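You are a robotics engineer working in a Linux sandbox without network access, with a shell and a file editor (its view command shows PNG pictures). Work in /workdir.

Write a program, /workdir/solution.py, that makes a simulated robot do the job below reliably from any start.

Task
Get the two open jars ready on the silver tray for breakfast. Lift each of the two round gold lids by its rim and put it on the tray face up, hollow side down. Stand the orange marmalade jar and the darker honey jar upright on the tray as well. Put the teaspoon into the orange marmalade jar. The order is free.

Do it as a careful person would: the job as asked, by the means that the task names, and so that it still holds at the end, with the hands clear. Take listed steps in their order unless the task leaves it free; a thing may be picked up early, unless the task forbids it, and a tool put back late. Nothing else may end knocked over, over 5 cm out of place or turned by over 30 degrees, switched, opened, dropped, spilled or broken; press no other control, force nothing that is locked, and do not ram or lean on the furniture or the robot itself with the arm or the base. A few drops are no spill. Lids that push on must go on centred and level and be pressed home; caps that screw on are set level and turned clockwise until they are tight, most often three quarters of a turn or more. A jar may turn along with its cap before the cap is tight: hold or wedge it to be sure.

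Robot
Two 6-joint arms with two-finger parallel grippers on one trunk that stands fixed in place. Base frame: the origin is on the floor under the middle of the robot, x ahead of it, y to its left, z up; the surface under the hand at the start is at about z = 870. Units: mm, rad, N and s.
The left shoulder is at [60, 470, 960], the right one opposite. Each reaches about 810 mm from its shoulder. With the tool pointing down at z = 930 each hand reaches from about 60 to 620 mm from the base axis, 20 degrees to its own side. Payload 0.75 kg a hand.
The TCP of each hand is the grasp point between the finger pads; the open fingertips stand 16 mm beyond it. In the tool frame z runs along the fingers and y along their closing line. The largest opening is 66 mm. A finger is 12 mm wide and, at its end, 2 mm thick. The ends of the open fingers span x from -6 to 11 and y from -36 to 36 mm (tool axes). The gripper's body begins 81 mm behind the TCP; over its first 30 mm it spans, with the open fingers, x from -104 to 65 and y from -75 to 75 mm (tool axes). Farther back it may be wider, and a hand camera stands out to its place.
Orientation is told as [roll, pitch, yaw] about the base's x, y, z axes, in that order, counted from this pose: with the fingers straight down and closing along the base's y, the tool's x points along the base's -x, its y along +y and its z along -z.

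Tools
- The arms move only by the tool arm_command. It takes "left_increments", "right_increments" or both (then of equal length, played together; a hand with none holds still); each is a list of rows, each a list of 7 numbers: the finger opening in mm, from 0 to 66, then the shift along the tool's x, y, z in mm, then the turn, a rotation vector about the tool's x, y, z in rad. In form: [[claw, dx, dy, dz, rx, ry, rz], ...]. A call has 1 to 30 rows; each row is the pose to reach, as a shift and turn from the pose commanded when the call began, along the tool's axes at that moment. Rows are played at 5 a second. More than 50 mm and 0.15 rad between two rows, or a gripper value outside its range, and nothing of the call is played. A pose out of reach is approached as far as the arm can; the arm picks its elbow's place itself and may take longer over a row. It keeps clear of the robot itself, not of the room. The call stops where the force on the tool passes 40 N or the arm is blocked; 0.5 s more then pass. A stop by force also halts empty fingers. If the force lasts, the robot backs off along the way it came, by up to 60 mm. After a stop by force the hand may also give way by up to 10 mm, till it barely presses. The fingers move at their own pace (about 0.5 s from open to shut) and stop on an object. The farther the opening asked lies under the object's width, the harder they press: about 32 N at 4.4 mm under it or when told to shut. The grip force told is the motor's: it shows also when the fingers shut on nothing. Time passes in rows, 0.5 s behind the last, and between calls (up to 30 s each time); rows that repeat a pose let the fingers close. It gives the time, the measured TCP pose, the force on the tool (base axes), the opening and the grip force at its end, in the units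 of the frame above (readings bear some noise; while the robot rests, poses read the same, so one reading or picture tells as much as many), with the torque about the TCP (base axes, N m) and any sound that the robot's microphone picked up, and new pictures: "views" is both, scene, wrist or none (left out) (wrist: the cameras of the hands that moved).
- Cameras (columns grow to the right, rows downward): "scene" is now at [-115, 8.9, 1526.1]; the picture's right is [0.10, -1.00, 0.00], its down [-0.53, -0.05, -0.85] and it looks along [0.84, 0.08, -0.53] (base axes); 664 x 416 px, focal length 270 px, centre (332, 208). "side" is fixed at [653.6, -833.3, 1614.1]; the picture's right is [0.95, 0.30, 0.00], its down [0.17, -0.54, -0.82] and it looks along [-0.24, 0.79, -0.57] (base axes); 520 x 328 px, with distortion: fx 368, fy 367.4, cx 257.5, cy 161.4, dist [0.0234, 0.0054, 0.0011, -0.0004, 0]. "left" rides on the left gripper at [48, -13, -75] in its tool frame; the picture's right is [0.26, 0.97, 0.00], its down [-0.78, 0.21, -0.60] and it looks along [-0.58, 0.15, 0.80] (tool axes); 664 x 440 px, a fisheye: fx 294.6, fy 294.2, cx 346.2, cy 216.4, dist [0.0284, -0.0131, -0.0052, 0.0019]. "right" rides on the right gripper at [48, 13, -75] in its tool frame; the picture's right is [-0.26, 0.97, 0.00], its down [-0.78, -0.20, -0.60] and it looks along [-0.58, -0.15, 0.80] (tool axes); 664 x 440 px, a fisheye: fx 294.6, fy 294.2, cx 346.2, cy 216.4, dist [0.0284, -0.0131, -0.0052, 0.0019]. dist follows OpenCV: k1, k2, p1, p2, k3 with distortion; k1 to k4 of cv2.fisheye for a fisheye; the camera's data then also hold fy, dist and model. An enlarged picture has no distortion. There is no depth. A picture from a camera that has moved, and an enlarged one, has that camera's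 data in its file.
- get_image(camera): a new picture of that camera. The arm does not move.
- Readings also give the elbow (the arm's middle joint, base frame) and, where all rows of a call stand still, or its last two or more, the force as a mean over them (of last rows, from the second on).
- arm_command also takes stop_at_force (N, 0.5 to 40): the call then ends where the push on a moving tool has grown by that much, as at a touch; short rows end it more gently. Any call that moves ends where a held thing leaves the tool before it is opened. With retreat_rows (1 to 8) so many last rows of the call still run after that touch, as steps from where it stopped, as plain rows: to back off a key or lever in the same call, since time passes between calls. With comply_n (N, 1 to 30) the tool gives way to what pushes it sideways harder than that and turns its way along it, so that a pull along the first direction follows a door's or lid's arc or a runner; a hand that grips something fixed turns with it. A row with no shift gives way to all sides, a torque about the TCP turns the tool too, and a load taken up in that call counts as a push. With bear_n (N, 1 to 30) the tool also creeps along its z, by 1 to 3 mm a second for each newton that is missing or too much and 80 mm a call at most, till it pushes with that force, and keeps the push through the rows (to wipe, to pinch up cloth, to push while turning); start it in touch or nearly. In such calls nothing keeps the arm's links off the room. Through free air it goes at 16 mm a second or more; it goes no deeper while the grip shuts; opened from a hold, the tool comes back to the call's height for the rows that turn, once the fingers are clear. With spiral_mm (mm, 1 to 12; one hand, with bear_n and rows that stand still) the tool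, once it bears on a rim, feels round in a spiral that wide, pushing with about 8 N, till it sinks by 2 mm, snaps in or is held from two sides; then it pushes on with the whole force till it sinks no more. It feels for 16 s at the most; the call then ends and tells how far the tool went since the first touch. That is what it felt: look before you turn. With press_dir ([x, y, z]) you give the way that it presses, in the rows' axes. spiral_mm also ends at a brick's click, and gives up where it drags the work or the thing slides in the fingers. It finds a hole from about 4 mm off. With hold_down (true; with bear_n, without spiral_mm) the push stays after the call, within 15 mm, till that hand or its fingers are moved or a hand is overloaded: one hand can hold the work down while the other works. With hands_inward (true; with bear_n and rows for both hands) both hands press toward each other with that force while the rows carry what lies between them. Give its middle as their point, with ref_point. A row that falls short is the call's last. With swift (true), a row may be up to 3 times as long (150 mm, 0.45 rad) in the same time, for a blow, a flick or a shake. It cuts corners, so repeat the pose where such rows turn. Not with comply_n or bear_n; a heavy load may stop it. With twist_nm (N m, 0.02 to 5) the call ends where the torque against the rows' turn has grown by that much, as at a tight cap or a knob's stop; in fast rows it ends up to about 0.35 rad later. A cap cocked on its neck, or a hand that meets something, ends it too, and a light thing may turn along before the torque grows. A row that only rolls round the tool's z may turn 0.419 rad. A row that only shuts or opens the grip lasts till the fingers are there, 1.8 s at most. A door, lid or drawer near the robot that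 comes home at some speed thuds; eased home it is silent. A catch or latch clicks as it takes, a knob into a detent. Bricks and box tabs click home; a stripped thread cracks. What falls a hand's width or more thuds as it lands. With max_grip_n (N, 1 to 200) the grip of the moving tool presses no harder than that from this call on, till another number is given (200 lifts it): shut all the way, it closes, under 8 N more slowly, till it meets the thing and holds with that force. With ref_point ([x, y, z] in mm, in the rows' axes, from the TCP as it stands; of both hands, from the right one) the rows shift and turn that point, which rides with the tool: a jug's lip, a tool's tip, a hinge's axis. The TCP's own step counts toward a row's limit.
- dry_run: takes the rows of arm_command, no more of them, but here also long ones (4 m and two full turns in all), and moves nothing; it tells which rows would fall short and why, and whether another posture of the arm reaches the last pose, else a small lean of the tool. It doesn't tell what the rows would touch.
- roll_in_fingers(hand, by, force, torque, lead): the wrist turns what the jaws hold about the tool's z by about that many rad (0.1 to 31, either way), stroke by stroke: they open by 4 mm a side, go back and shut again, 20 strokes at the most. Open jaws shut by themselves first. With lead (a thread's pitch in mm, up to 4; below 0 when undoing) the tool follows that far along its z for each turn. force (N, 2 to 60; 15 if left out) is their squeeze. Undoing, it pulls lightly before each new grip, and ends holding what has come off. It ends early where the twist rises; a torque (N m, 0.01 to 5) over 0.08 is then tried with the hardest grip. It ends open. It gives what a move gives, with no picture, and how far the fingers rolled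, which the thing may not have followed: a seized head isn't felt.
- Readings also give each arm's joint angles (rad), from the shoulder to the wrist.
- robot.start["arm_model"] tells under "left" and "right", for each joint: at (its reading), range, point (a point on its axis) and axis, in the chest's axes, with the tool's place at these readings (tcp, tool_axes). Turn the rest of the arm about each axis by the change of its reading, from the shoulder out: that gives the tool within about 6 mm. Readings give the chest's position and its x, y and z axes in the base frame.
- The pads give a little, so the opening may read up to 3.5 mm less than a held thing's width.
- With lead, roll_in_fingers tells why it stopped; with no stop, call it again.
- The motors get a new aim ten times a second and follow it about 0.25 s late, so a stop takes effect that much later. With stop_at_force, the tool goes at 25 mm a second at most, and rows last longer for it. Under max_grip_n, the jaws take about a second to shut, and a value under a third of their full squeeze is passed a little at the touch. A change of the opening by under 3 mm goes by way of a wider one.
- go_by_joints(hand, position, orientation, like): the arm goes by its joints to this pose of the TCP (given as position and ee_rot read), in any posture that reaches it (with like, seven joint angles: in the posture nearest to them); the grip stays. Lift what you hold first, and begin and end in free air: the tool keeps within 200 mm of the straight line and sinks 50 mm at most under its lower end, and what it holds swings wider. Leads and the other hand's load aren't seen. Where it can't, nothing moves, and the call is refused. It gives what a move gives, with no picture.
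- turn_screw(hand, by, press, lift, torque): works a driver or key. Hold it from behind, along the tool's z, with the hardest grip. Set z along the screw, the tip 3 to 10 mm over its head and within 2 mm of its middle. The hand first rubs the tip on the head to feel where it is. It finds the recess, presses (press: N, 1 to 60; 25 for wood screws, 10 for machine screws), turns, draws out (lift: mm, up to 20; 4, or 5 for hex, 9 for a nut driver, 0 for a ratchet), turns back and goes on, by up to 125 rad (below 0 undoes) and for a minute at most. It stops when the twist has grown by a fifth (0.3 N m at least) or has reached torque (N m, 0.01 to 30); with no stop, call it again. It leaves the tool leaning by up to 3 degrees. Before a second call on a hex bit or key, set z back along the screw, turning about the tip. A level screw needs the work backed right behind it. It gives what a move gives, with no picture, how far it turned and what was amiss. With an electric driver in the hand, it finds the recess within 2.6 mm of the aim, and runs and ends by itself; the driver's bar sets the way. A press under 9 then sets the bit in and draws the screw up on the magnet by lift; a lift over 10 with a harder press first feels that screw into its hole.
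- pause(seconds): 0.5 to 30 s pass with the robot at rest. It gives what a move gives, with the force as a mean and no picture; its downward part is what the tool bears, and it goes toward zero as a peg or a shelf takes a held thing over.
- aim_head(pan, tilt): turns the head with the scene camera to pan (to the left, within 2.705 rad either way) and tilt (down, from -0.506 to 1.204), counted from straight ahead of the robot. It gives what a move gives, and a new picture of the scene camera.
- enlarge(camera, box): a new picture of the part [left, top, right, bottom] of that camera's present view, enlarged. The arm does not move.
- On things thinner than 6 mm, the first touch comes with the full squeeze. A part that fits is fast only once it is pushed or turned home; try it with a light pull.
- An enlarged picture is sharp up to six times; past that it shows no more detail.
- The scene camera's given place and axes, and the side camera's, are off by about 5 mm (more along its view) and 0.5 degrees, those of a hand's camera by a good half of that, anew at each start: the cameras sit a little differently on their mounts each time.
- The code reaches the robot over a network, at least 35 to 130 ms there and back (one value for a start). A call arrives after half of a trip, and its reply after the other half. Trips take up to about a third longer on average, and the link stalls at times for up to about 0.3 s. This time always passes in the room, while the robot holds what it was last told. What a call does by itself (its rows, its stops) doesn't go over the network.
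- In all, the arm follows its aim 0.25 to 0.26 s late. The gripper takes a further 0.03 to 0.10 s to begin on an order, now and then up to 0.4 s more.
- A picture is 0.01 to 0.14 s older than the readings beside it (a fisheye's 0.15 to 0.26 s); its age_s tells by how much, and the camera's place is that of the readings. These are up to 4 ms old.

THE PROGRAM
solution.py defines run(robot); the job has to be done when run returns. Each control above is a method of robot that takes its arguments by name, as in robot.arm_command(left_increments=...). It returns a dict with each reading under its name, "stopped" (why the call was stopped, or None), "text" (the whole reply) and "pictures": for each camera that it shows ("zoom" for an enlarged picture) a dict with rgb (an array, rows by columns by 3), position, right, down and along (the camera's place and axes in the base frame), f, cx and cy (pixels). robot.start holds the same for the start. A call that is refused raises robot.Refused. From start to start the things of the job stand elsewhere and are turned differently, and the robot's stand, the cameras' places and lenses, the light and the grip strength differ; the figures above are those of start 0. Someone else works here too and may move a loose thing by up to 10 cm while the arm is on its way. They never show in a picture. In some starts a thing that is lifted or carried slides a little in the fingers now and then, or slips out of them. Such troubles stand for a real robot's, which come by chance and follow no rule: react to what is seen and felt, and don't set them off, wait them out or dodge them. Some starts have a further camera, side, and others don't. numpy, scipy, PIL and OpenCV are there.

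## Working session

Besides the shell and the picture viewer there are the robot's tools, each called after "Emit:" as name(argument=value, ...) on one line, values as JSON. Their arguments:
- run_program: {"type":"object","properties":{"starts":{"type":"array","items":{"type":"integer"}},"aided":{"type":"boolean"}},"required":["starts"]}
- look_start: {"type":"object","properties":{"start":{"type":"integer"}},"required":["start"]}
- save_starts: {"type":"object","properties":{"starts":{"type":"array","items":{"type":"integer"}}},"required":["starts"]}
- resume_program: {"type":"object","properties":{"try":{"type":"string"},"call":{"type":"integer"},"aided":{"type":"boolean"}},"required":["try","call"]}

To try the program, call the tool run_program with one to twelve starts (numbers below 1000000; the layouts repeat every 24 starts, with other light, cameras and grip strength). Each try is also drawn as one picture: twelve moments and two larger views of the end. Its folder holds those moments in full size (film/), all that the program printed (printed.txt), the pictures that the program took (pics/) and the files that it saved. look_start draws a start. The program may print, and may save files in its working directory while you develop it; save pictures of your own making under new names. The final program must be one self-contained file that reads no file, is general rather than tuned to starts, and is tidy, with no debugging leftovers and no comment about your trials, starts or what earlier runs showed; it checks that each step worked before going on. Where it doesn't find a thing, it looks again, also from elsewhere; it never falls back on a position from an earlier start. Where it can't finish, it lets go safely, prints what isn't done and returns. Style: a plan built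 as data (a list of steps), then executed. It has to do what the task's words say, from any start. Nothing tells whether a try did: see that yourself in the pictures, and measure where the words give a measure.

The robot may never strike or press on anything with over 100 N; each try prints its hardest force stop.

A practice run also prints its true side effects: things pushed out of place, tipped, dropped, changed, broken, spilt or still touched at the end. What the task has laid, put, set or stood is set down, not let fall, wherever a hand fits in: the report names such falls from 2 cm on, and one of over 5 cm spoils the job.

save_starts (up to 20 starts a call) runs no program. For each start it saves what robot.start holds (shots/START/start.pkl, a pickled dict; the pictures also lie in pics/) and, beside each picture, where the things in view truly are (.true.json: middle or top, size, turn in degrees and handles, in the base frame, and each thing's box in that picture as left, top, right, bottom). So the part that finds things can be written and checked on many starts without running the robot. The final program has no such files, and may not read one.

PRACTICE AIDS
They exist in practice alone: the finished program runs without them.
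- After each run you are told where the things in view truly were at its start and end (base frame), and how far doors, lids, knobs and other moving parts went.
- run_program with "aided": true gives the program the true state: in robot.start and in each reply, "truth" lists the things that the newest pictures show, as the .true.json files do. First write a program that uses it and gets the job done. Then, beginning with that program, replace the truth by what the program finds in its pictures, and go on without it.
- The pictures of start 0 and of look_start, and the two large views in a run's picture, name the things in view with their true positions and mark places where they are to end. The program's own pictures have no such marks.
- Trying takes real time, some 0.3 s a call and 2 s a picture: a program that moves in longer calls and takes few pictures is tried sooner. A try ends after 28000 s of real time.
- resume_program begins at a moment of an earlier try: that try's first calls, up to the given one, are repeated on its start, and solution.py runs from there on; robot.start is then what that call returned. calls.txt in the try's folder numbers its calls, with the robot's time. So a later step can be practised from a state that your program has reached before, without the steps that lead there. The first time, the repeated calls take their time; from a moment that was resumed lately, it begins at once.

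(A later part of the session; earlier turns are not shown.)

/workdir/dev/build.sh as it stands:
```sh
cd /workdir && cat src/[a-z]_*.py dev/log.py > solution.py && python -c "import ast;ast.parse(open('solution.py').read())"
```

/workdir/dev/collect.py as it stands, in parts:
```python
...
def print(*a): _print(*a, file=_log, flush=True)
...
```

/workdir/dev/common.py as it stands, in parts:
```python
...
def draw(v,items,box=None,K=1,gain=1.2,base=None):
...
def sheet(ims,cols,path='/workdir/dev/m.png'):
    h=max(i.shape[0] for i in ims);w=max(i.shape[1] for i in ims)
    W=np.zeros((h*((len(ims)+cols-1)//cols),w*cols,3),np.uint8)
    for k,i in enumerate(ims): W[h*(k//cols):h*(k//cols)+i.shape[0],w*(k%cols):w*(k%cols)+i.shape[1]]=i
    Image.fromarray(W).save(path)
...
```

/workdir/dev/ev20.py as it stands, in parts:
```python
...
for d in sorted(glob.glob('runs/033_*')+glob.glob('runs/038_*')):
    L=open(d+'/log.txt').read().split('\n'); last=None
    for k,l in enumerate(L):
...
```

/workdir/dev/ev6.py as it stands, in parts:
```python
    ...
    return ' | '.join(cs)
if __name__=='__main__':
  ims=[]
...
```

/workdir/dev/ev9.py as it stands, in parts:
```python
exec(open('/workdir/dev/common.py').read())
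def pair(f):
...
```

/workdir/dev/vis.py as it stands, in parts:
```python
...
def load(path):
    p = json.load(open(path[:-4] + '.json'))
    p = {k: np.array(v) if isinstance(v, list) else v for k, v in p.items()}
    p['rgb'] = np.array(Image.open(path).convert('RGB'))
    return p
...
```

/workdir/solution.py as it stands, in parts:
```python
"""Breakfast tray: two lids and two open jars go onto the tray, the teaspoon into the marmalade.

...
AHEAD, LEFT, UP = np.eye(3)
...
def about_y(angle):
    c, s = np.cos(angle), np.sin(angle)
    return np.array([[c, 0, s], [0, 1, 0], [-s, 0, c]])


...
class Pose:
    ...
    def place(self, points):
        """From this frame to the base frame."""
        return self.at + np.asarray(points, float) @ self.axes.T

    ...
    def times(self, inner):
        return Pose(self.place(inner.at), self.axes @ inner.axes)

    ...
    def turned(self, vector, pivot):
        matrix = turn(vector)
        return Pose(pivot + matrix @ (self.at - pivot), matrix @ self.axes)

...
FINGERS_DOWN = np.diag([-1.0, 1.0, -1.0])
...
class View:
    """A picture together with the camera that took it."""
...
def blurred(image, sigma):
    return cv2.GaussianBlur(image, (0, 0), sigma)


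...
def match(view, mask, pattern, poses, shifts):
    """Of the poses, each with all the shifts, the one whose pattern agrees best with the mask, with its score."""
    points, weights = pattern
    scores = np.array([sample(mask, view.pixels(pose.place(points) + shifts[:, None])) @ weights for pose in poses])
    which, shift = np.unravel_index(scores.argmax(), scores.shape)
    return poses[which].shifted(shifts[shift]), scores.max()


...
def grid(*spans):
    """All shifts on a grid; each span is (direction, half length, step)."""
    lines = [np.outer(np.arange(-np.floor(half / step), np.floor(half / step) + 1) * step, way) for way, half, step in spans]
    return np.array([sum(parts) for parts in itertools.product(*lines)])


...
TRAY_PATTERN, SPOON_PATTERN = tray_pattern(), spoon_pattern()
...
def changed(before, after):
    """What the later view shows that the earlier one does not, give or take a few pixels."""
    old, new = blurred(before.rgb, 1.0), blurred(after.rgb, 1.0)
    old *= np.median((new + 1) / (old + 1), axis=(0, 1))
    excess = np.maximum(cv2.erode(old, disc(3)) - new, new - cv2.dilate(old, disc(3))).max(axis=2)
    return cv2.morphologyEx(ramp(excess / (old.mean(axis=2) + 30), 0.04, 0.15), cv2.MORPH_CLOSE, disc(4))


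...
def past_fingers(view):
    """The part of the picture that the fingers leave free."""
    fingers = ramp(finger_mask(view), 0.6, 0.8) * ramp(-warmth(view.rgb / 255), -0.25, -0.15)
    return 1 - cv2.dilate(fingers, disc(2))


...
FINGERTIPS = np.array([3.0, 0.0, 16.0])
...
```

View /workdir/dev/m.png

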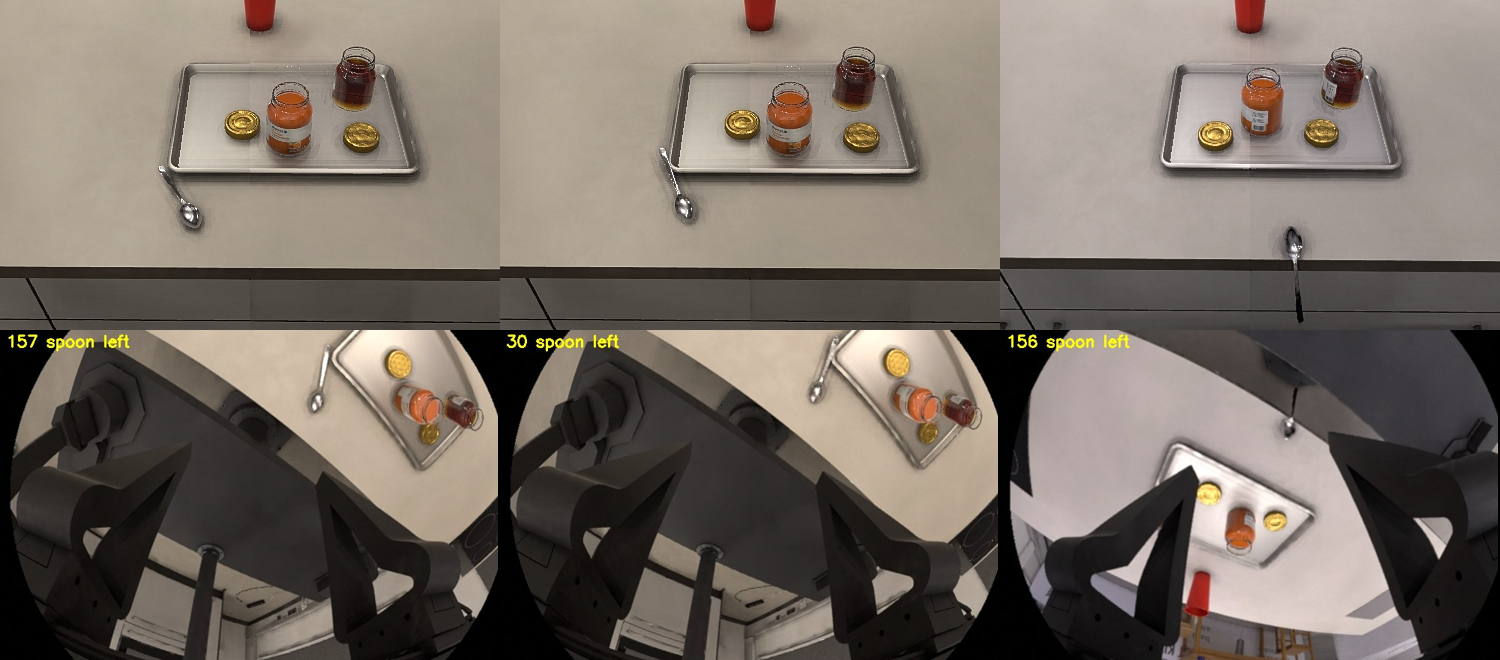

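```bash
cd /workdir && cat > dev/ev24.py <<'EOF'
import sys; args=sys.argv[1:]
exec(open('/workdir/dev/common.py').read())
import re as _re
def pairs():
    for f in sorted(glob.glob('/workdir/runs/0[34]*/p*.pkl'),key=lambda f:(f.split('/')[-2][:3],int(f.split('start')[1].split('/')[0]))):
        P=pickle.load(open(f,'rb')); tag=f.split('/')[-2]
        if tag.startswith('040'): continue
        def V(rgb,p): return View(dict(rgb=rgb,f=P['cam'][0][0],fy=P['cam'][0][1],cx=P['cam'][1][0],cy=P['cam'][1][1],model='fisheye',dist=P['cam'][2],right=[1,0,0],down=[0,1,0],along=[0,0,1],position=[0,0,0]),Pose(*p))
        L=open(os.path.dirname(f)+'/log.txt').read().split('\n'); c=int(f[-7:-4])
        st=[l for l in L if 'STEP teaspoon' in l and int(l.split()[0])<c][-1].split()
        grip=-51. if '(-51.0' in open(os.path.dirname(f)+'/solution.py').read() else -43.
        yield tag,V(P['a'],P['pa']),V(P['b'],P['pb']),Pose(*P['tool']),np.radians(float(st[5])),grip,P['truth'].get('teaspoon')
def in_hand(pivot,grip):
    axes = FINGERS_DOWN @ about_y(pivot); return Pose(FINGERTIPS - axes @ [grip,0,0], axes)
def profile(view,mask,tool,pitch,grip,pattern=SPOON_PATTERN):
    out=[]
    for droop in np.radians(np.arange(-12, 30, 1.5)):
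        held = in_hand(pitch + droop,grip)
        poses = [tool.times(held.turned(angle * UP, FINGERTIPS)) for angle in np.arange(-0.06, 0.07, 0.03)]
        shifts = grid((poses[2].axes[:, 0], 15, 3), (tool.axes[:, 1], 2, 1))
        pose, score = match(view, mask, pattern, poses, shifts); out.append((score,np.degrees(droop),pose))
    return out
if __name__=='__main__':
  ims=[]
  for tag,a,b,tool,pitch,grip,t in pairs():
    mask = blurred((2 * changed(a, b) - 1) * past_fingers(a), 1.0)
    o=profile(b,mask,tool,pitch,grip); s,d,p=max(o,key=lambda r:r[0]-0.15*abs(np.radians(r[1])))
    if not args: print(tag,'%.2f droop %.1f'%(s,d),'at 0..4.5: %.2f'%max(r[0] for r in o if -1<r[1]<5),'far %.2f'%max(r[0] for r in o if r[1]>12),end=' | ' if len(ims)%2==0 else '\n'); ims.append(0)
    elif any(tag.endswith(x) for x in args):
        box=(230,90,200,300); it=[(p.place(SPOON_PATTERN[0][SPOON_PATTERN[1]<0]),(0,255,0))]
        ims+=[draw(a,[],box,1.25,1),draw(b,[],box,1.25,1),draw(b,it,box,1.25,base=(mask+1)/2)]
  if args: sheet(ims,6)
EOF
python dev/ev24.py; python dev/ev24.py 045_start82 039_start66 039_start61 044_start66
```

```text
033_start2 0.92 droop 4.5 at 0..4.5: 0.92 far 0.94 | 033_start12 1.37 droop -1.5 at 0..4.5: 1.35 far 1.35
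033_start16 1.27 droop 6.0 at 0..4.5: 1.26 far 1.12 | 033_start17 1.29 droop 4.5 at 0..4.5: 1.29 far 1.01
033_start18 1.21 droop -1.5 at 0..4.5: 1.19 far 1.10 | 033_start19 1.32 droop -1.5 at 0..4.5: 1.29 far 1.10
033_start20 1.13 droop 1.5 at 0..4.5: 1.13 far 1.10 | 033_start21 1.17 droop 3.0 at 0..4.5: 1.18 far 1.06
033_start22 0.69 droop 4.5 at 0..4.5: 0.69 far 0.71 | 033_start23 0.74 droop 4.5 at 0..4.5: 0.74 far 0.74
037_start23 0.70 droop 1.5 at 0..4.5: 0.70 far 0.74 | 038_start48 1.20 droop 4.5 at 0..4.5: 1.20 far 1.12
038_start49 1.24 droop 6.0 at 0..4.5: 1.21 far 1.02 | 038_start50 0.88 droop 4.5 at 0..4.5: 0.88 far 0.86
038_start51 1.15 droop 4.5 at 0..4.5: 1.15 far 0.99 | 038_start52 1.18 droop 0.0 at 0..4.5: 1.18 far 1.04
038_start53 1.13 droop 7.5 at 0..4.5: 1.08 far 0.97 | 038_start54 0.95 droop 6.0 at 0..4.5: 0.94 far 0.85
038_start55 1.18 droop -1.5 at 0..4.5: 1.16 far 1.03 | 038_start56 1.08 droop 3.0 at 0..4.5: 1.08 far 1.11
038_start57 1.32 droop 6.0 at 0..4.5: 1.31 far 1.06 | 038_start58 1.30 droop 0.0 at 0..4.5: 1.30 far 1.07
038_start59 0.76 droop 3.0 at 0..4.5: 0.76 far 0.78 | 039_start60 1.35 droop 0.0 at 0..4.5: 1.35 far 1.34
039_start61 0.75 droop 0.0 at 0..4.5: 0.75 far 0.78 | 039_start62 1.17 droop 6.0 at 0..4.5: 1.14 far 1.01
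039_start63 1.23 droop 3.0 at 0..4.5: 1.23 far 1.07 | 039_start64 1.16 droop 6.0 at 0..4.5: 1.13 far 1.04
039_start65 1.20 droop 1.5 at 0..4.5: 1.20 far 1.07 | 039_start66 0.86 droop -1.5 at 0..4.5: 0.85 far 0.87
039_start67 1.19 droop -3.0 at 0..4.5: 1.18 far 1.07 | 039_start68 1.17 droop 3.0 at 0..4.5: 1.17 far 1.08
039_start69 1.30 droop 4.5 at 0..4.5: 1.30 far 1.05 | 039_start70 1.10 droop 1.5 at 0..4.5: 1.10 far 1.11
039_start71 1.09 droop 1.5 at 0..4.5: 1.09 far 1.00 | 041_start69 1.19 droop 1.5 at 0..4.5: 1.19 far 1.12
043_start67 1.27 droop 0.0 at 0..4.5: 1.27 far 1.04 | 044_start66 0.75 droop -3.0 at 0..4.5: 0.72 far 0.73
045_start72 1.11 droop 6.0 at 0..4.5: 1.09 far 1.08 | 045_start73 0.63 droop -3.0 at 0..4.5: 0.60 far 0.65
045_start74 0.80 droop 4.5 at 0..4.5: 0.80 far 0.82 | 045_start75 1.12 droop 4.5 at 0..4.5: 1.12 far 1.06
045_start78 1.06 droop 0.0 at 0..4.5: 1.06 far 1.03 | 045_start79 1.14 droop -1.5 at 0..4.5: 1.12 far 1.10
045_start80 1.26 droop 1.5 at 0..4.5: 1.26 far 1.12 | 045_start81 1.25 droop 1.5 at 0..4.5: 1.25 far 1.05
045_start82 1.10 droop 25.5 at 0..4.5: 0.99 far 1.10 | 045_start83 1.16 droop 1.5 at 0..4.5: 1.16 far 1.12
```

View /workdir/dev/m.png

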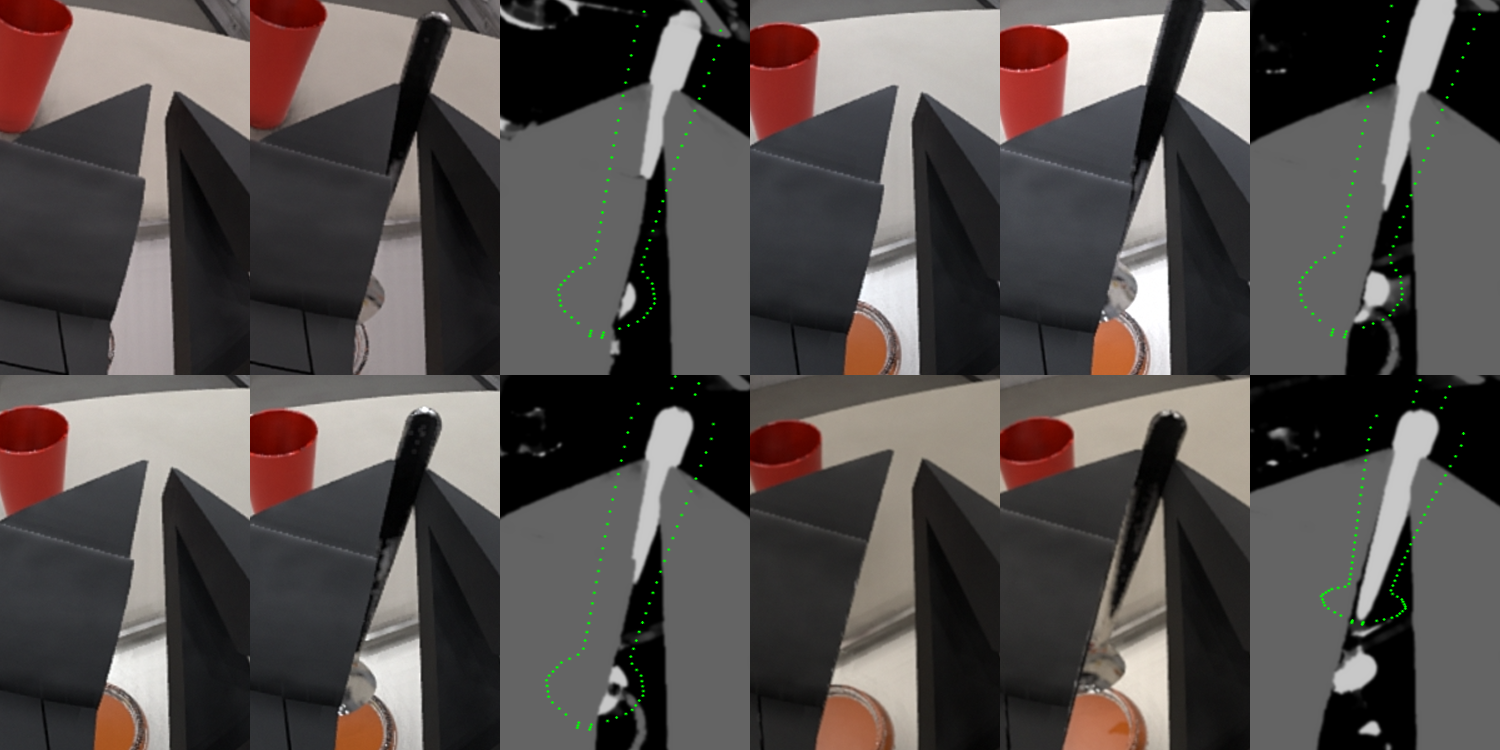

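```bash
cd /workdir && sh dev/build.sh && wc -l src/*.py && cat src/a_head.py src/b_arm.py src/c_view.py
```

```text
  116 src/a_head.py
  233 src/b_arm.py
  133 src/c_view.py
  156 src/d_shapes.py
  169 src/e_find.py
  296 src/f_plan.py
  108 src/g_hand.py
  229 src/h_do.py
 1440 total
"""Breakfast tray: two lids and two open jars go onto the tray, the teaspoon into the marmalade.

The head camera surveys the counter, a plan (a list of steps) is made from what it shows, and
the steps are carried out one by one. Each grasp is steered by the hand's own camera. After
each step the counter is surveyed again, and the plan is made anew if anything is amiss.
Units are mm and rad, in the base frame unless the tool frame is named.
"""
import contextlib
import copy
import itertools
import re
from dataclasses import dataclass, replace

import cv2
import numpy as np
from scipy.spatial.transform import Rotation

TABLE = 870.0
AHEAD, LEFT, UP = np.eye(3)
HANDS = ("left", "right")
OPEN, NARROW = 66.0, 24.0


class Trouble(Exception):
    """A step did not work out; the counter has to be looked at again."""


class Stopped(Trouble):
    """The robot broke off a move."""


# ---------------------------------------------------------------- geometry

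def unit(v):
    return v / np.maximum(np.linalg.norm(v, axis=-1, keepdims=True), 1e-9)


def wrap(angle):
    return (angle + np.pi) % (2 * np.pi) - np.pi


def turn(vector):
    return Rotation.from_rotvec(vector).as_matrix()


def turn_of(matrix):
    return Rotation.from_matrix(matrix).as_rotvec()


def about_y(angle):
    c, s = np.cos(angle), np.sin(angle)
    return np.array([[c, 0, s], [0, 1, 0], [-s, 0, c]])


def about_z(angle):
    c, s = np.cos(angle), np.sin(angle)
    return np.array([[c, -s, 0], [s, c, 0], [0, 0, 1]])


def heading(vector):
    return np.arctan2(vector[..., 1], vector[..., 0])


def level(angle):
    """The horizontal unit vector with that heading."""
    return np.stack([np.cos(angle), np.sin(angle), np.zeros_like(angle, float)], axis=-1)


def apart(a, b):
    """Horizontal distance."""
    return np.hypot(a[..., 0] - b[..., 0], a[..., 1] - b[..., 1])


@dataclass(frozen=True, eq=False)
class Pose:
    at: np.ndarray
    axes: np.ndarray

    def place(self, points):
        """From this frame to the base frame."""
        return self.at + np.asarray(points, float) @ self.axes.T

    def local(self, points):
        """From the base frame to this frame."""
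        return (np.asarray(points, float) - self.at) @ self.axes

    def times(self, inner):
        return Pose(self.place(inner.at), self.axes @ inner.axes)

    def holding(self, outer):
        """The other pose as seen from this frame."""
        return Pose(self.local(outer.at), self.axes.T @ outer.axes)

    def inverse(self):
        return Pose(-self.at @ self.axes, self.axes.T)

    def shifted(self, by):
        return Pose(self.at + by, self.axes)

    def turned(self, vector, pivot):
        matrix = turn(vector)
        return Pose(pivot + matrix @ (self.at - pivot), matrix @ self.axes)

    def toward(self, other, part):
        rotation = turn(part * turn_of(other.axes @ self.axes.T))
        return Pose(self.at + part * (other.at - self.at), rotation @ self.axes)

    def gap(self, other):
        """Distance and angle to the other pose."""
        return np.linalg.norm(other.at - self.at), np.linalg.norm(turn_of(other.axes @ self.axes.T))


def upright(at, yaw=0.0):
    return Pose(np.array(at, float), about_z(yaw))


# ---------------------------------------------------------------- arm kinematics

FINGERS_DOWN = np.diag([-1.0, 1.0, -1.0])
SHOULDER = {"left": np.array([60.0, 470.0, 960.0]), "right": np.array([60.0, -470.0, 960.0])}
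UPPER_ARM, UPPER_BEND = np.hypot(300.0, 60.0), np.arctan2(60.0, 300.0)
FOREARM, HAND_LENGTH = 300.0, 200.0
WRIST = -HAND_LENGTH * UP
# The wrist is told by its sideways bend, its bend in the arm's plane and its twist.
JOINT_LOW = np.array([-3.054, -1.815, UPPER_BEND + 0.05, -1.5, -1.832, -3.054])
JOINT_HIGH = np.array([3.054, 1.221, 3.106, 1.5, 2.199, 3.054])


def tool_axes(yaw, pitch, twist=0.0):
    """Fingers leaning by pitch from straight down toward the heading yaw; untwisted, they close level."""
    return about_z(yaw) @ about_y(-pitch) @ FINGERS_DOWN @ about_z(twist)


def bearing(hand, point):
    return heading(point - SHOULDER[hand])


def within_reach(hand, pose):
    """The pose, drawn toward the shoulder if the arm would be stretched."""
    wrist = pose.place(WRIST) - SHOULDER[hand]
    excess = np.hypot(*wrist[:2]) - np.sqrt(585.0 ** 2 - wrist[2] ** 2)
    return pose.shifted(-max(excess, 0) * level(heading(wrist)))


def skeleton(hand, joints):
    """Elbow, wrist and tool pose at these joint angles."""
    swing = about_z(joints[0])
    elbow = SHOULDER[hand] + UPPER_ARM * (swing @ about_y(joints[1] + UPPER_BEND))[:, 2]
    forearm = swing @ about_y(joints[1] + joints[2])
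    wrist = elbow + FOREARM * forearm[:, 2]
    axes = forearm @ turn([joints[3], joints[4], 0]) @ about_z(joints[5])
    return elbow, wrist, Pose(wrist + HAND_LENGTH * axes[:, 2], axes)


def joints_for(hand, pose):
    """Joint angles for a tool pose, elbow up; stretched out if it is too far."""
    wrist = pose.place(WRIST) - SHOULDER[hand]
    bend = np.arccos(np.clip((wrist @ wrist - UPPER_ARM ** 2 - FOREARM ** 2) / (2 * UPPER_ARM * FOREARM), -1, 1))
    lean = np.arctan2(np.hypot(wrist[0], wrist[1]), wrist[2])
    shoulder = lean - np.arctan2(FOREARM * np.sin(bend), UPPER_ARM + FOREARM * np.cos(bend)) - UPPER_BEND
    swing, elbow = heading(wrist), bend + UPPER_BEND
    rest = (about_z(swing) @ about_y(shoulder + elbow)).T @ pose.axes
    wrist_bend = unit(np.cross(UP, rest[:, 2])) * np.arctan2(np.hypot(*rest[:2, 2]), rest[2, 2])
    return np.array([swing, shoulder, elbow, *wrist_bend[:2], heading((turn(-wrist_bend) @ rest)[:, 0])])


def levers(joints):
    """How far the upper arm, the forearm and the hand each reach out, in m."""
    return np.array([UPPER_ARM, FOREARM, HAND_LENGTH]) / 1000 * np.sin(np.cumsum(joints[[1, 2, 4]]) + [UPPER_BEND, 0, 0])


def lag(joints, way, load):
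    """How far weight and friction keep the soft joints from their command; load counts in jars."""
    upper, fore, tool = levers(joints)
    own = np.array([0, upper + 0.6 * fore + 0.2 * tool, fore + 0.33 * tool, 0, tool, 0])
    borne = np.array([0, upper + fore + tool, fore + tool, 0, tool, 0]) * load
    sag = own * [0, 68, 21, 0, 18, 0] + borne * [0, 23, 16, 0, 60, 0]
    friction = [2.8, 7.5, 3, 0, 4, 1.5] + own * [0, 31, 10, 0, 0, 0] + borne * [0, 8, 3, 0, 0, 0]
    return (sag - way * friction) / 1000


def playable(joints):
    """The joints within their ranges; a nearly straight wrist is kept in the arm's plane, or it would have to flip."""
    joints = np.clip(joints, JOINT_LOW, JOINT_HIGH)
    if abs(joints[3]) < 0.06:
        bend = max(abs(joints[4]), 0.015)
        joints[3:5] = np.clip(joints[3], -0.1 * bend, 0.1 * bend), np.copysign(bend, joints[4])
    return joints


def overtaxed(hand, pose):
    """Whether the shoulder is too weak to draw in a jar that is held there."""
    return levers(joints_for(hand, pose)) @ [1.15, 0.75, 0.35] > 0.492


def raised(hand, pose, height):
    """The pose that the elbow alone reaches at that height over this one."""
    joints = joints_for(hand, pose)
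    slant = joints[1] + joints[2]
    outward = FOREARM * (np.sqrt(1 - (np.cos(slant) + height / FOREARM) ** 2) - np.sin(slant))
    return pose.shifted(height * UP + outward * level(joints[0]))


def resting(hand, outward):
    """A pose high over the counter's front edge, with the arm swung outward by that angle."""
    return skeleton(hand, np.array([outward if hand == "left" else -outward, -0.28, 1.53, 0, 1.89, 0]))[2]


def eased(length):
    """Parts of a way of that many strides, starting and ending gently."""
    count = int(np.ceil(1.5 * max(length, 0.1)))
    parts = np.arange(1, count + 1) / count
    return parts * parts * (3 - 2 * parts)


def between(hand, start, goal, part):
    """That part of the way from one point to others, going round the shoulder."""
    shoulder = SHOULDER[hand]
    angle, radius, height = (first + part * (last - first) for first, last in (
        (bearing(hand, start), bearing(hand, goal)), (apart(start, shoulder), apart(goal, shoulder)),
        (start[2] - shoulder[2], goal[..., 2] - shoulder[2])))
    return shoulder + radius[..., None] * level(angle) + height[..., None] * UP


def glided(hand, start, goal, stride):
    """Poses along the way round the shoulder; the tool turns along with the arm's plane."""
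    distance, angle = start.gap(goal)
    first, last = (Pose(pose.at, about_z(-bearing(hand, pose.at)) @ pose.axes) for pose in (start, goal))
    ways = [(between(hand, start.at, goal.at, part), first.toward(last, part).axes)
            for part in eased(max(distance / stride, angle / 0.1))]
    return [Pose(at, about_z(bearing(hand, at)) @ axes) for at, axes in ways]


def swung(hand, start, goal, stride):
    """Poses along the way on which every joint turns evenly."""
    first, last = joints_for(hand, start), joints_for(hand, goal)
    distance, angle = start.gap(goal)
    length = max(distance / stride, max(np.abs(last - first).max(), angle) / 0.12)
    return [skeleton(hand, first + part * (last - first))[2] for part in eased(length)]


class Arm:
    """Moves one hand by its readings and makes up for the lag of its joints."""

    LEAST_TURN = np.array([0.001, 0.002, 0.002, 0.0, 0.004, 0.003])

    def __init__(self, robot, hand):
        self.robot, self.hand = robot, hand
        self.note(robot.start)
        self.aim = self.pose
        self.opening, self.load = OPEN, 0.0

    def note(self, reply):
        hand = self.hand
        axes = Rotation.from_euler("xyz", reply[hand + "_ee_rot"]).as_matrix() @ FINGERS_DOWN
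        self.pose = Pose(np.array(reply[hand + "_position"], float), axes)
        self.width = reply[hand + "_gripper_width"]
        self.joints = joints_for(hand, self.pose)

    def play(self, aims):
        """Sends the aims as rows, as many calls as it takes."""
        dense, last = [], self.aim
        for aim in aims:
            distance, angle = last.gap(aim)
            count = int(max(distance / 48, angle / 0.145)) + 1
            dense += [last.toward(aim, (k + 1) / count) for k in range(count)]
            last = aim
        for first in range(0, len(dense), 30):
            part = dense[first:first + 30]
            steps = [self.aim.holding(aim) for aim in part]
            rows = [[float(v) for v in (self.opening, *s.at, *turn_of(s.axes))] for s in steps]
            self.end_move(self.robot.arm_command(**{self.hand + "_increments": rows}), part)

    def end_move(self, reply, aims):
        """Keeps track of the pose that the robot takes as commanded, also where it broke off."""
        self.note(reply)
        aims = [self.aim, *aims]
        self.aim = aims[-1]
        short = re.search(r"out of reach.*?row (\d+).*?short by ([\d.]+) mm", reply["text"])
        if reply["stopped"]:
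            self.aim = skeleton(self.hand, self.joints - lag(self.joints, 0, 0))[2]
            raise Stopped(f"the {self.hand} arm was stopped: {reply['stopped']}")
        if short:
            before, missed = aims[int(short[1]) - 1:][:2]
            self.aim = missed.toward(before, min(float(short[2]) / (missed.gap(before)[0] + 1e-3), 1))
            raise Stopped(f"the {self.hand} arm fell short of its goal")

    def follow(self, poses):
        """Goes through the poses, each joint led by its lag."""
        reached, way, aims = self.joints, np.zeros(6), []
        for pose in poses:
            wanted = joints_for(self.hand, pose)
            moves = (np.abs(wanted - reached) > self.LEAST_TURN) | (np.sign(wanted - reached) == way)
            way = np.where(moves, np.sign(wanted - reached), way)
            reached = np.where(moves, wanted, reached)
            aims.append(skeleton(self.hand, playable(reached - lag(reached, way, self.load)))[2])
        self.play(aims + aims[-1:])

    def go(self, goal, stride=25.0):
        self.follow(glided(self.hand, self.pose, goal, stride))

    def swing(self, goal, stride=40.0):
        self.follow(swung(self.hand, self.pose, goal, stride))

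    def rise(self, goal, stride):
        """Goes up or down to the goal; with a load to its height by the elbow alone, for the shoulder is weak."""
        if not self.load:
            return self.go(goal, stride)
        start = Pose(self.pose.at, goal.axes)
        heights = eased(abs(goal.at[2] - start.at[2]) / stride) * (goal.at[2] - start.at[2])
        self.follow([raised(self.hand, start, height) for height in heights])

    def grip(self, opening):
        self.opening = opening
        self.play([self.aim] * 4)

    def touch_down(self, pose, leeway):
        """Sinks from that pose, by up to leeway, till the arm follows no further."""
        heights = [np.inf, self.pose.at[2]]
        for depth in np.arange(4.0, leeway + 1, 4.0):
            try:
                self.rise(pose.shifted(-depth * UP), 4.0)
            except Stopped:
                break
            heights.append(self.pose.at[2])
            if heights[-3] - heights[-1] < 2.5:
                break
        else:
            raise Trouble(f"the {self.hand} hand felt nothing under it")
        LOG('  touch', np.array(heights[1:]) - pose.at[2])
        self.load = 0.0
        self.relax()

    def relax(self):
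        """Aims at where the arm is, so that it neither presses nor springs when it lets go."""
        self.follow([self.pose])

    def park(self):
        """Goes out of the head's view, to a pose that is commanded outright."""
        aim = resting(self.hand, 0.5)
        if self.aim.gap(aim)[0] < 0.01:
            return
        if self.pose.gap(aim)[0] > 60:
            self.swing(aim)
        orientation = Rotation.from_matrix(aim.axes @ FINGERS_DOWN).as_euler("xyz")
        self.end_move(self.robot.go_by_joints(hand=self.hand, position=aim.at.tolist(), orientation=orientation.tolist(),
                                              like=[-0.5, -0.28, 0, 1.53, 0, 1.89, 0]), [aim])


# ---------------------------------------------------------------- pictures

class View:
    """A picture together with the camera that took it."""

    def __init__(self, picture, pose=None):
        self.rgb = picture["rgb"].astype(np.float32)
        self.size = np.array(self.rgb.shape[1::-1])
        self.focal = np.array([picture["f"], picture.get("fy", picture["f"])])
        self.middle = np.array([picture["cx"], picture["cy"]])
        self.model, self.dist = picture.get("model"), picture.get("dist")
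        axes = np.stack([picture["right"], picture["down"], picture["along"]], axis=1)
        self.pose = pose or Pose(np.array(picture["position"], float), Rotation.from_matrix(axes).as_matrix())
        self.usable = np.ones(self.rgb.shape[:2], np.float32)
        if self.model == "fisheye":
            self.usable = cv2.erode((self.rgb.max(axis=2) > 8).astype(np.float32), np.ones((5, 5)))

    def pixels(self, points):
        seen = self.pose.local(points)
        off = np.maximum(np.hypot(seen[..., 0], seen[..., 1]), 1e-9)
        angle = np.minimum(np.arctan2(off, seen[..., 2]), 1.45)
        if self.model == "fisheye":
            radius = angle * np.polyval([*self.dist[::-1], 1.0], angle ** 2)
        else:
            radius = np.tan(angle)
            if self.model == "radial":
                radius = radius * np.polyval([*self.dist[1::-1], 1.0], np.minimum(radius, 1.5) ** 2)
        return self.middle + self.focal * seen[..., :2] * (radius / off)[..., None]

    def scale(self, point):
        """Pixels per mm at that point."""
        return self.focal[0] / np.linalg.norm(point - self.pose.at)

    def shows(self, point, margin=0):
        pixel = self.pixels(point)
        return bool(np.all(pixel >= margin) and np.all(pixel < self.size - margin))


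def sample(image, pixels):
    """Values at pixels (rows x columns x 2); zero outside the picture."""
    return cv2.remap(image, pixels.astype(np.float32), None, cv2.INTER_LINEAR)


def blurred(image, sigma):
    return cv2.GaussianBlur(image, (0, 0), sigma)


def slopes(image):
    return cv2.Sobel(image, cv2.CV_32F, 1, 0, scale=0.125), cv2.Sobel(image, cv2.CV_32F, 0, 1, scale=0.125)


def disc(radius):
    return cv2.getStructuringElement(cv2.MORPH_ELLIPSE, (2 * int(radius) + 1,) * 2)


def ramp(values, low, high):
    return np.clip((values - low) / (high - low), 0, 1).astype(np.float32)


def in_picture(view, points, outward):
    """Pixels of outline points and the outline's normals there."""
    pixels = view.pixels(points)
    return pixels, unit(view.pixels(points + 0.2 * outward) - pixels)


def seek(view, mask, outline, pose, shifts, blur):
    """Of the shifted poses, the one whose outline lies best on the mask's edge, with its score."""
    points, outward = outline(pose, view.pose.at)
    normals = in_picture(view, points, outward)[1]
    slope_x, slope_y = (s * view.usable for s in slopes(blurred(mask, blur)))
    pixels = view.pixels(points + shifts[:, None])
    fall = -(sample(slope_x, pixels) * normals[:, 0] + sample(slope_y, pixels) * normals[:, 1])
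    scores = fall.mean(axis=1) * blur * 2.5
    return pose.shifted(shifts[scores.argmax()]), scores.max()


def match(view, mask, pattern, poses, shifts):
    """Of the poses, each with all the shifts, the one whose pattern agrees best with the mask, with its score."""
    points, weights = pattern
    scores = np.array([sample(mask, view.pixels(pose.place(points) + shifts[:, None])) @ weights for pose in poses])
    which, shift = np.unravel_index(scores.argmax(), scores.shape)
    return poses[which].shifted(shifts[shift]), scores.max()


@dataclass
class Fit:
    pose: Pose
    support: float      # the part of the visible outline that lies on an edge
    visible: float      # the part of the outline that the picture shows


def fit(view, mask, outline, start, expected, pivot, spread, reach=6.0, swell=0.0):
    """Moves a rigid outline from start onto the mask's edge.

    spread holds the standard deviations of its shift and its turn about pivot from the expected
    pose; reach and swell (by how much the mask is wider than the thing) are in pixels.
    """
    pose, spread = start, np.maximum(np.asarray(spread, float), 1e-5)
    for width in (reach / 2, reach / 3, reach / 5, 0.9, 0.7):
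        width = max(width, 0.7)
        points, outward = outline(pose, view.pose.at)
        pixels, normals = in_picture(view, points, outward)
        motions = [np.broadcast_to(axis, points.shape) for axis in np.eye(3)]
        motions += [np.cross(axis, points - pivot) for axis in np.eye(3)]
        jacobian = np.stack([((view.pixels(points + 1e-3 * m) - pixels) * normals).sum(1) * 1e3 for m in motions], 1)
        offsets = np.arange(-np.ceil(3.5 * width), np.ceil(3.5 * width) + 0.1, 0.5)
        probes = pixels[:, None] + (offsets + swell)[:, None] * normals[:, None]
        usable = sample(view.usable, probes).min(axis=1) > 0.99
        fall = np.maximum(-np.gradient(sample(mask, probes), axis=1), 0) * usable[:, None]
        rotation = turn_of(pose.axes @ expected.axes.T)
        so_far = np.r_[pose.at - expected.turned(rotation, pivot).at, rotation]
        step, weight = np.zeros(6), np.zeros(len(points))
        for _ in range(6):
            near = fall * np.exp(-0.5 * ((offsets - (jacobian @ step)[:, None]) / width) ** 2)
            total = near.sum(axis=1) + 1e-6
            wanted, weight = near @ offsets / total, total / (total + 0.3)
            weighted = jacobian.T * weight * (30 / len(points) / width ** 2)
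            step = np.linalg.solve(weighted @ jacobian + np.diag(spread ** -2), weighted @ wanted - so_far / spread ** 2)
        pose = pose.turned(step[3:], pivot).shifted(step[:3])
    return Fit(pose, float((weight > 0.35).sum() / max(usable.sum(), 1)), float(usable.mean()))


def grid(*spans):
    """All shifts on a grid; each span is (direction, half length, step)."""
    lines = [np.outer(np.arange(-np.floor(half / step), np.floor(half / step) + 1) * step, way) for way, half, step in spans]
    return np.array([sum(parts) for parts in itertools.product(*lines)])


def curve_outline(points, tangents, eye):
    """Outline of a curve that runs anticlockwise round a thing as seen from eye."""
    return points, unit(np.cross(tangents, eye - points))
```

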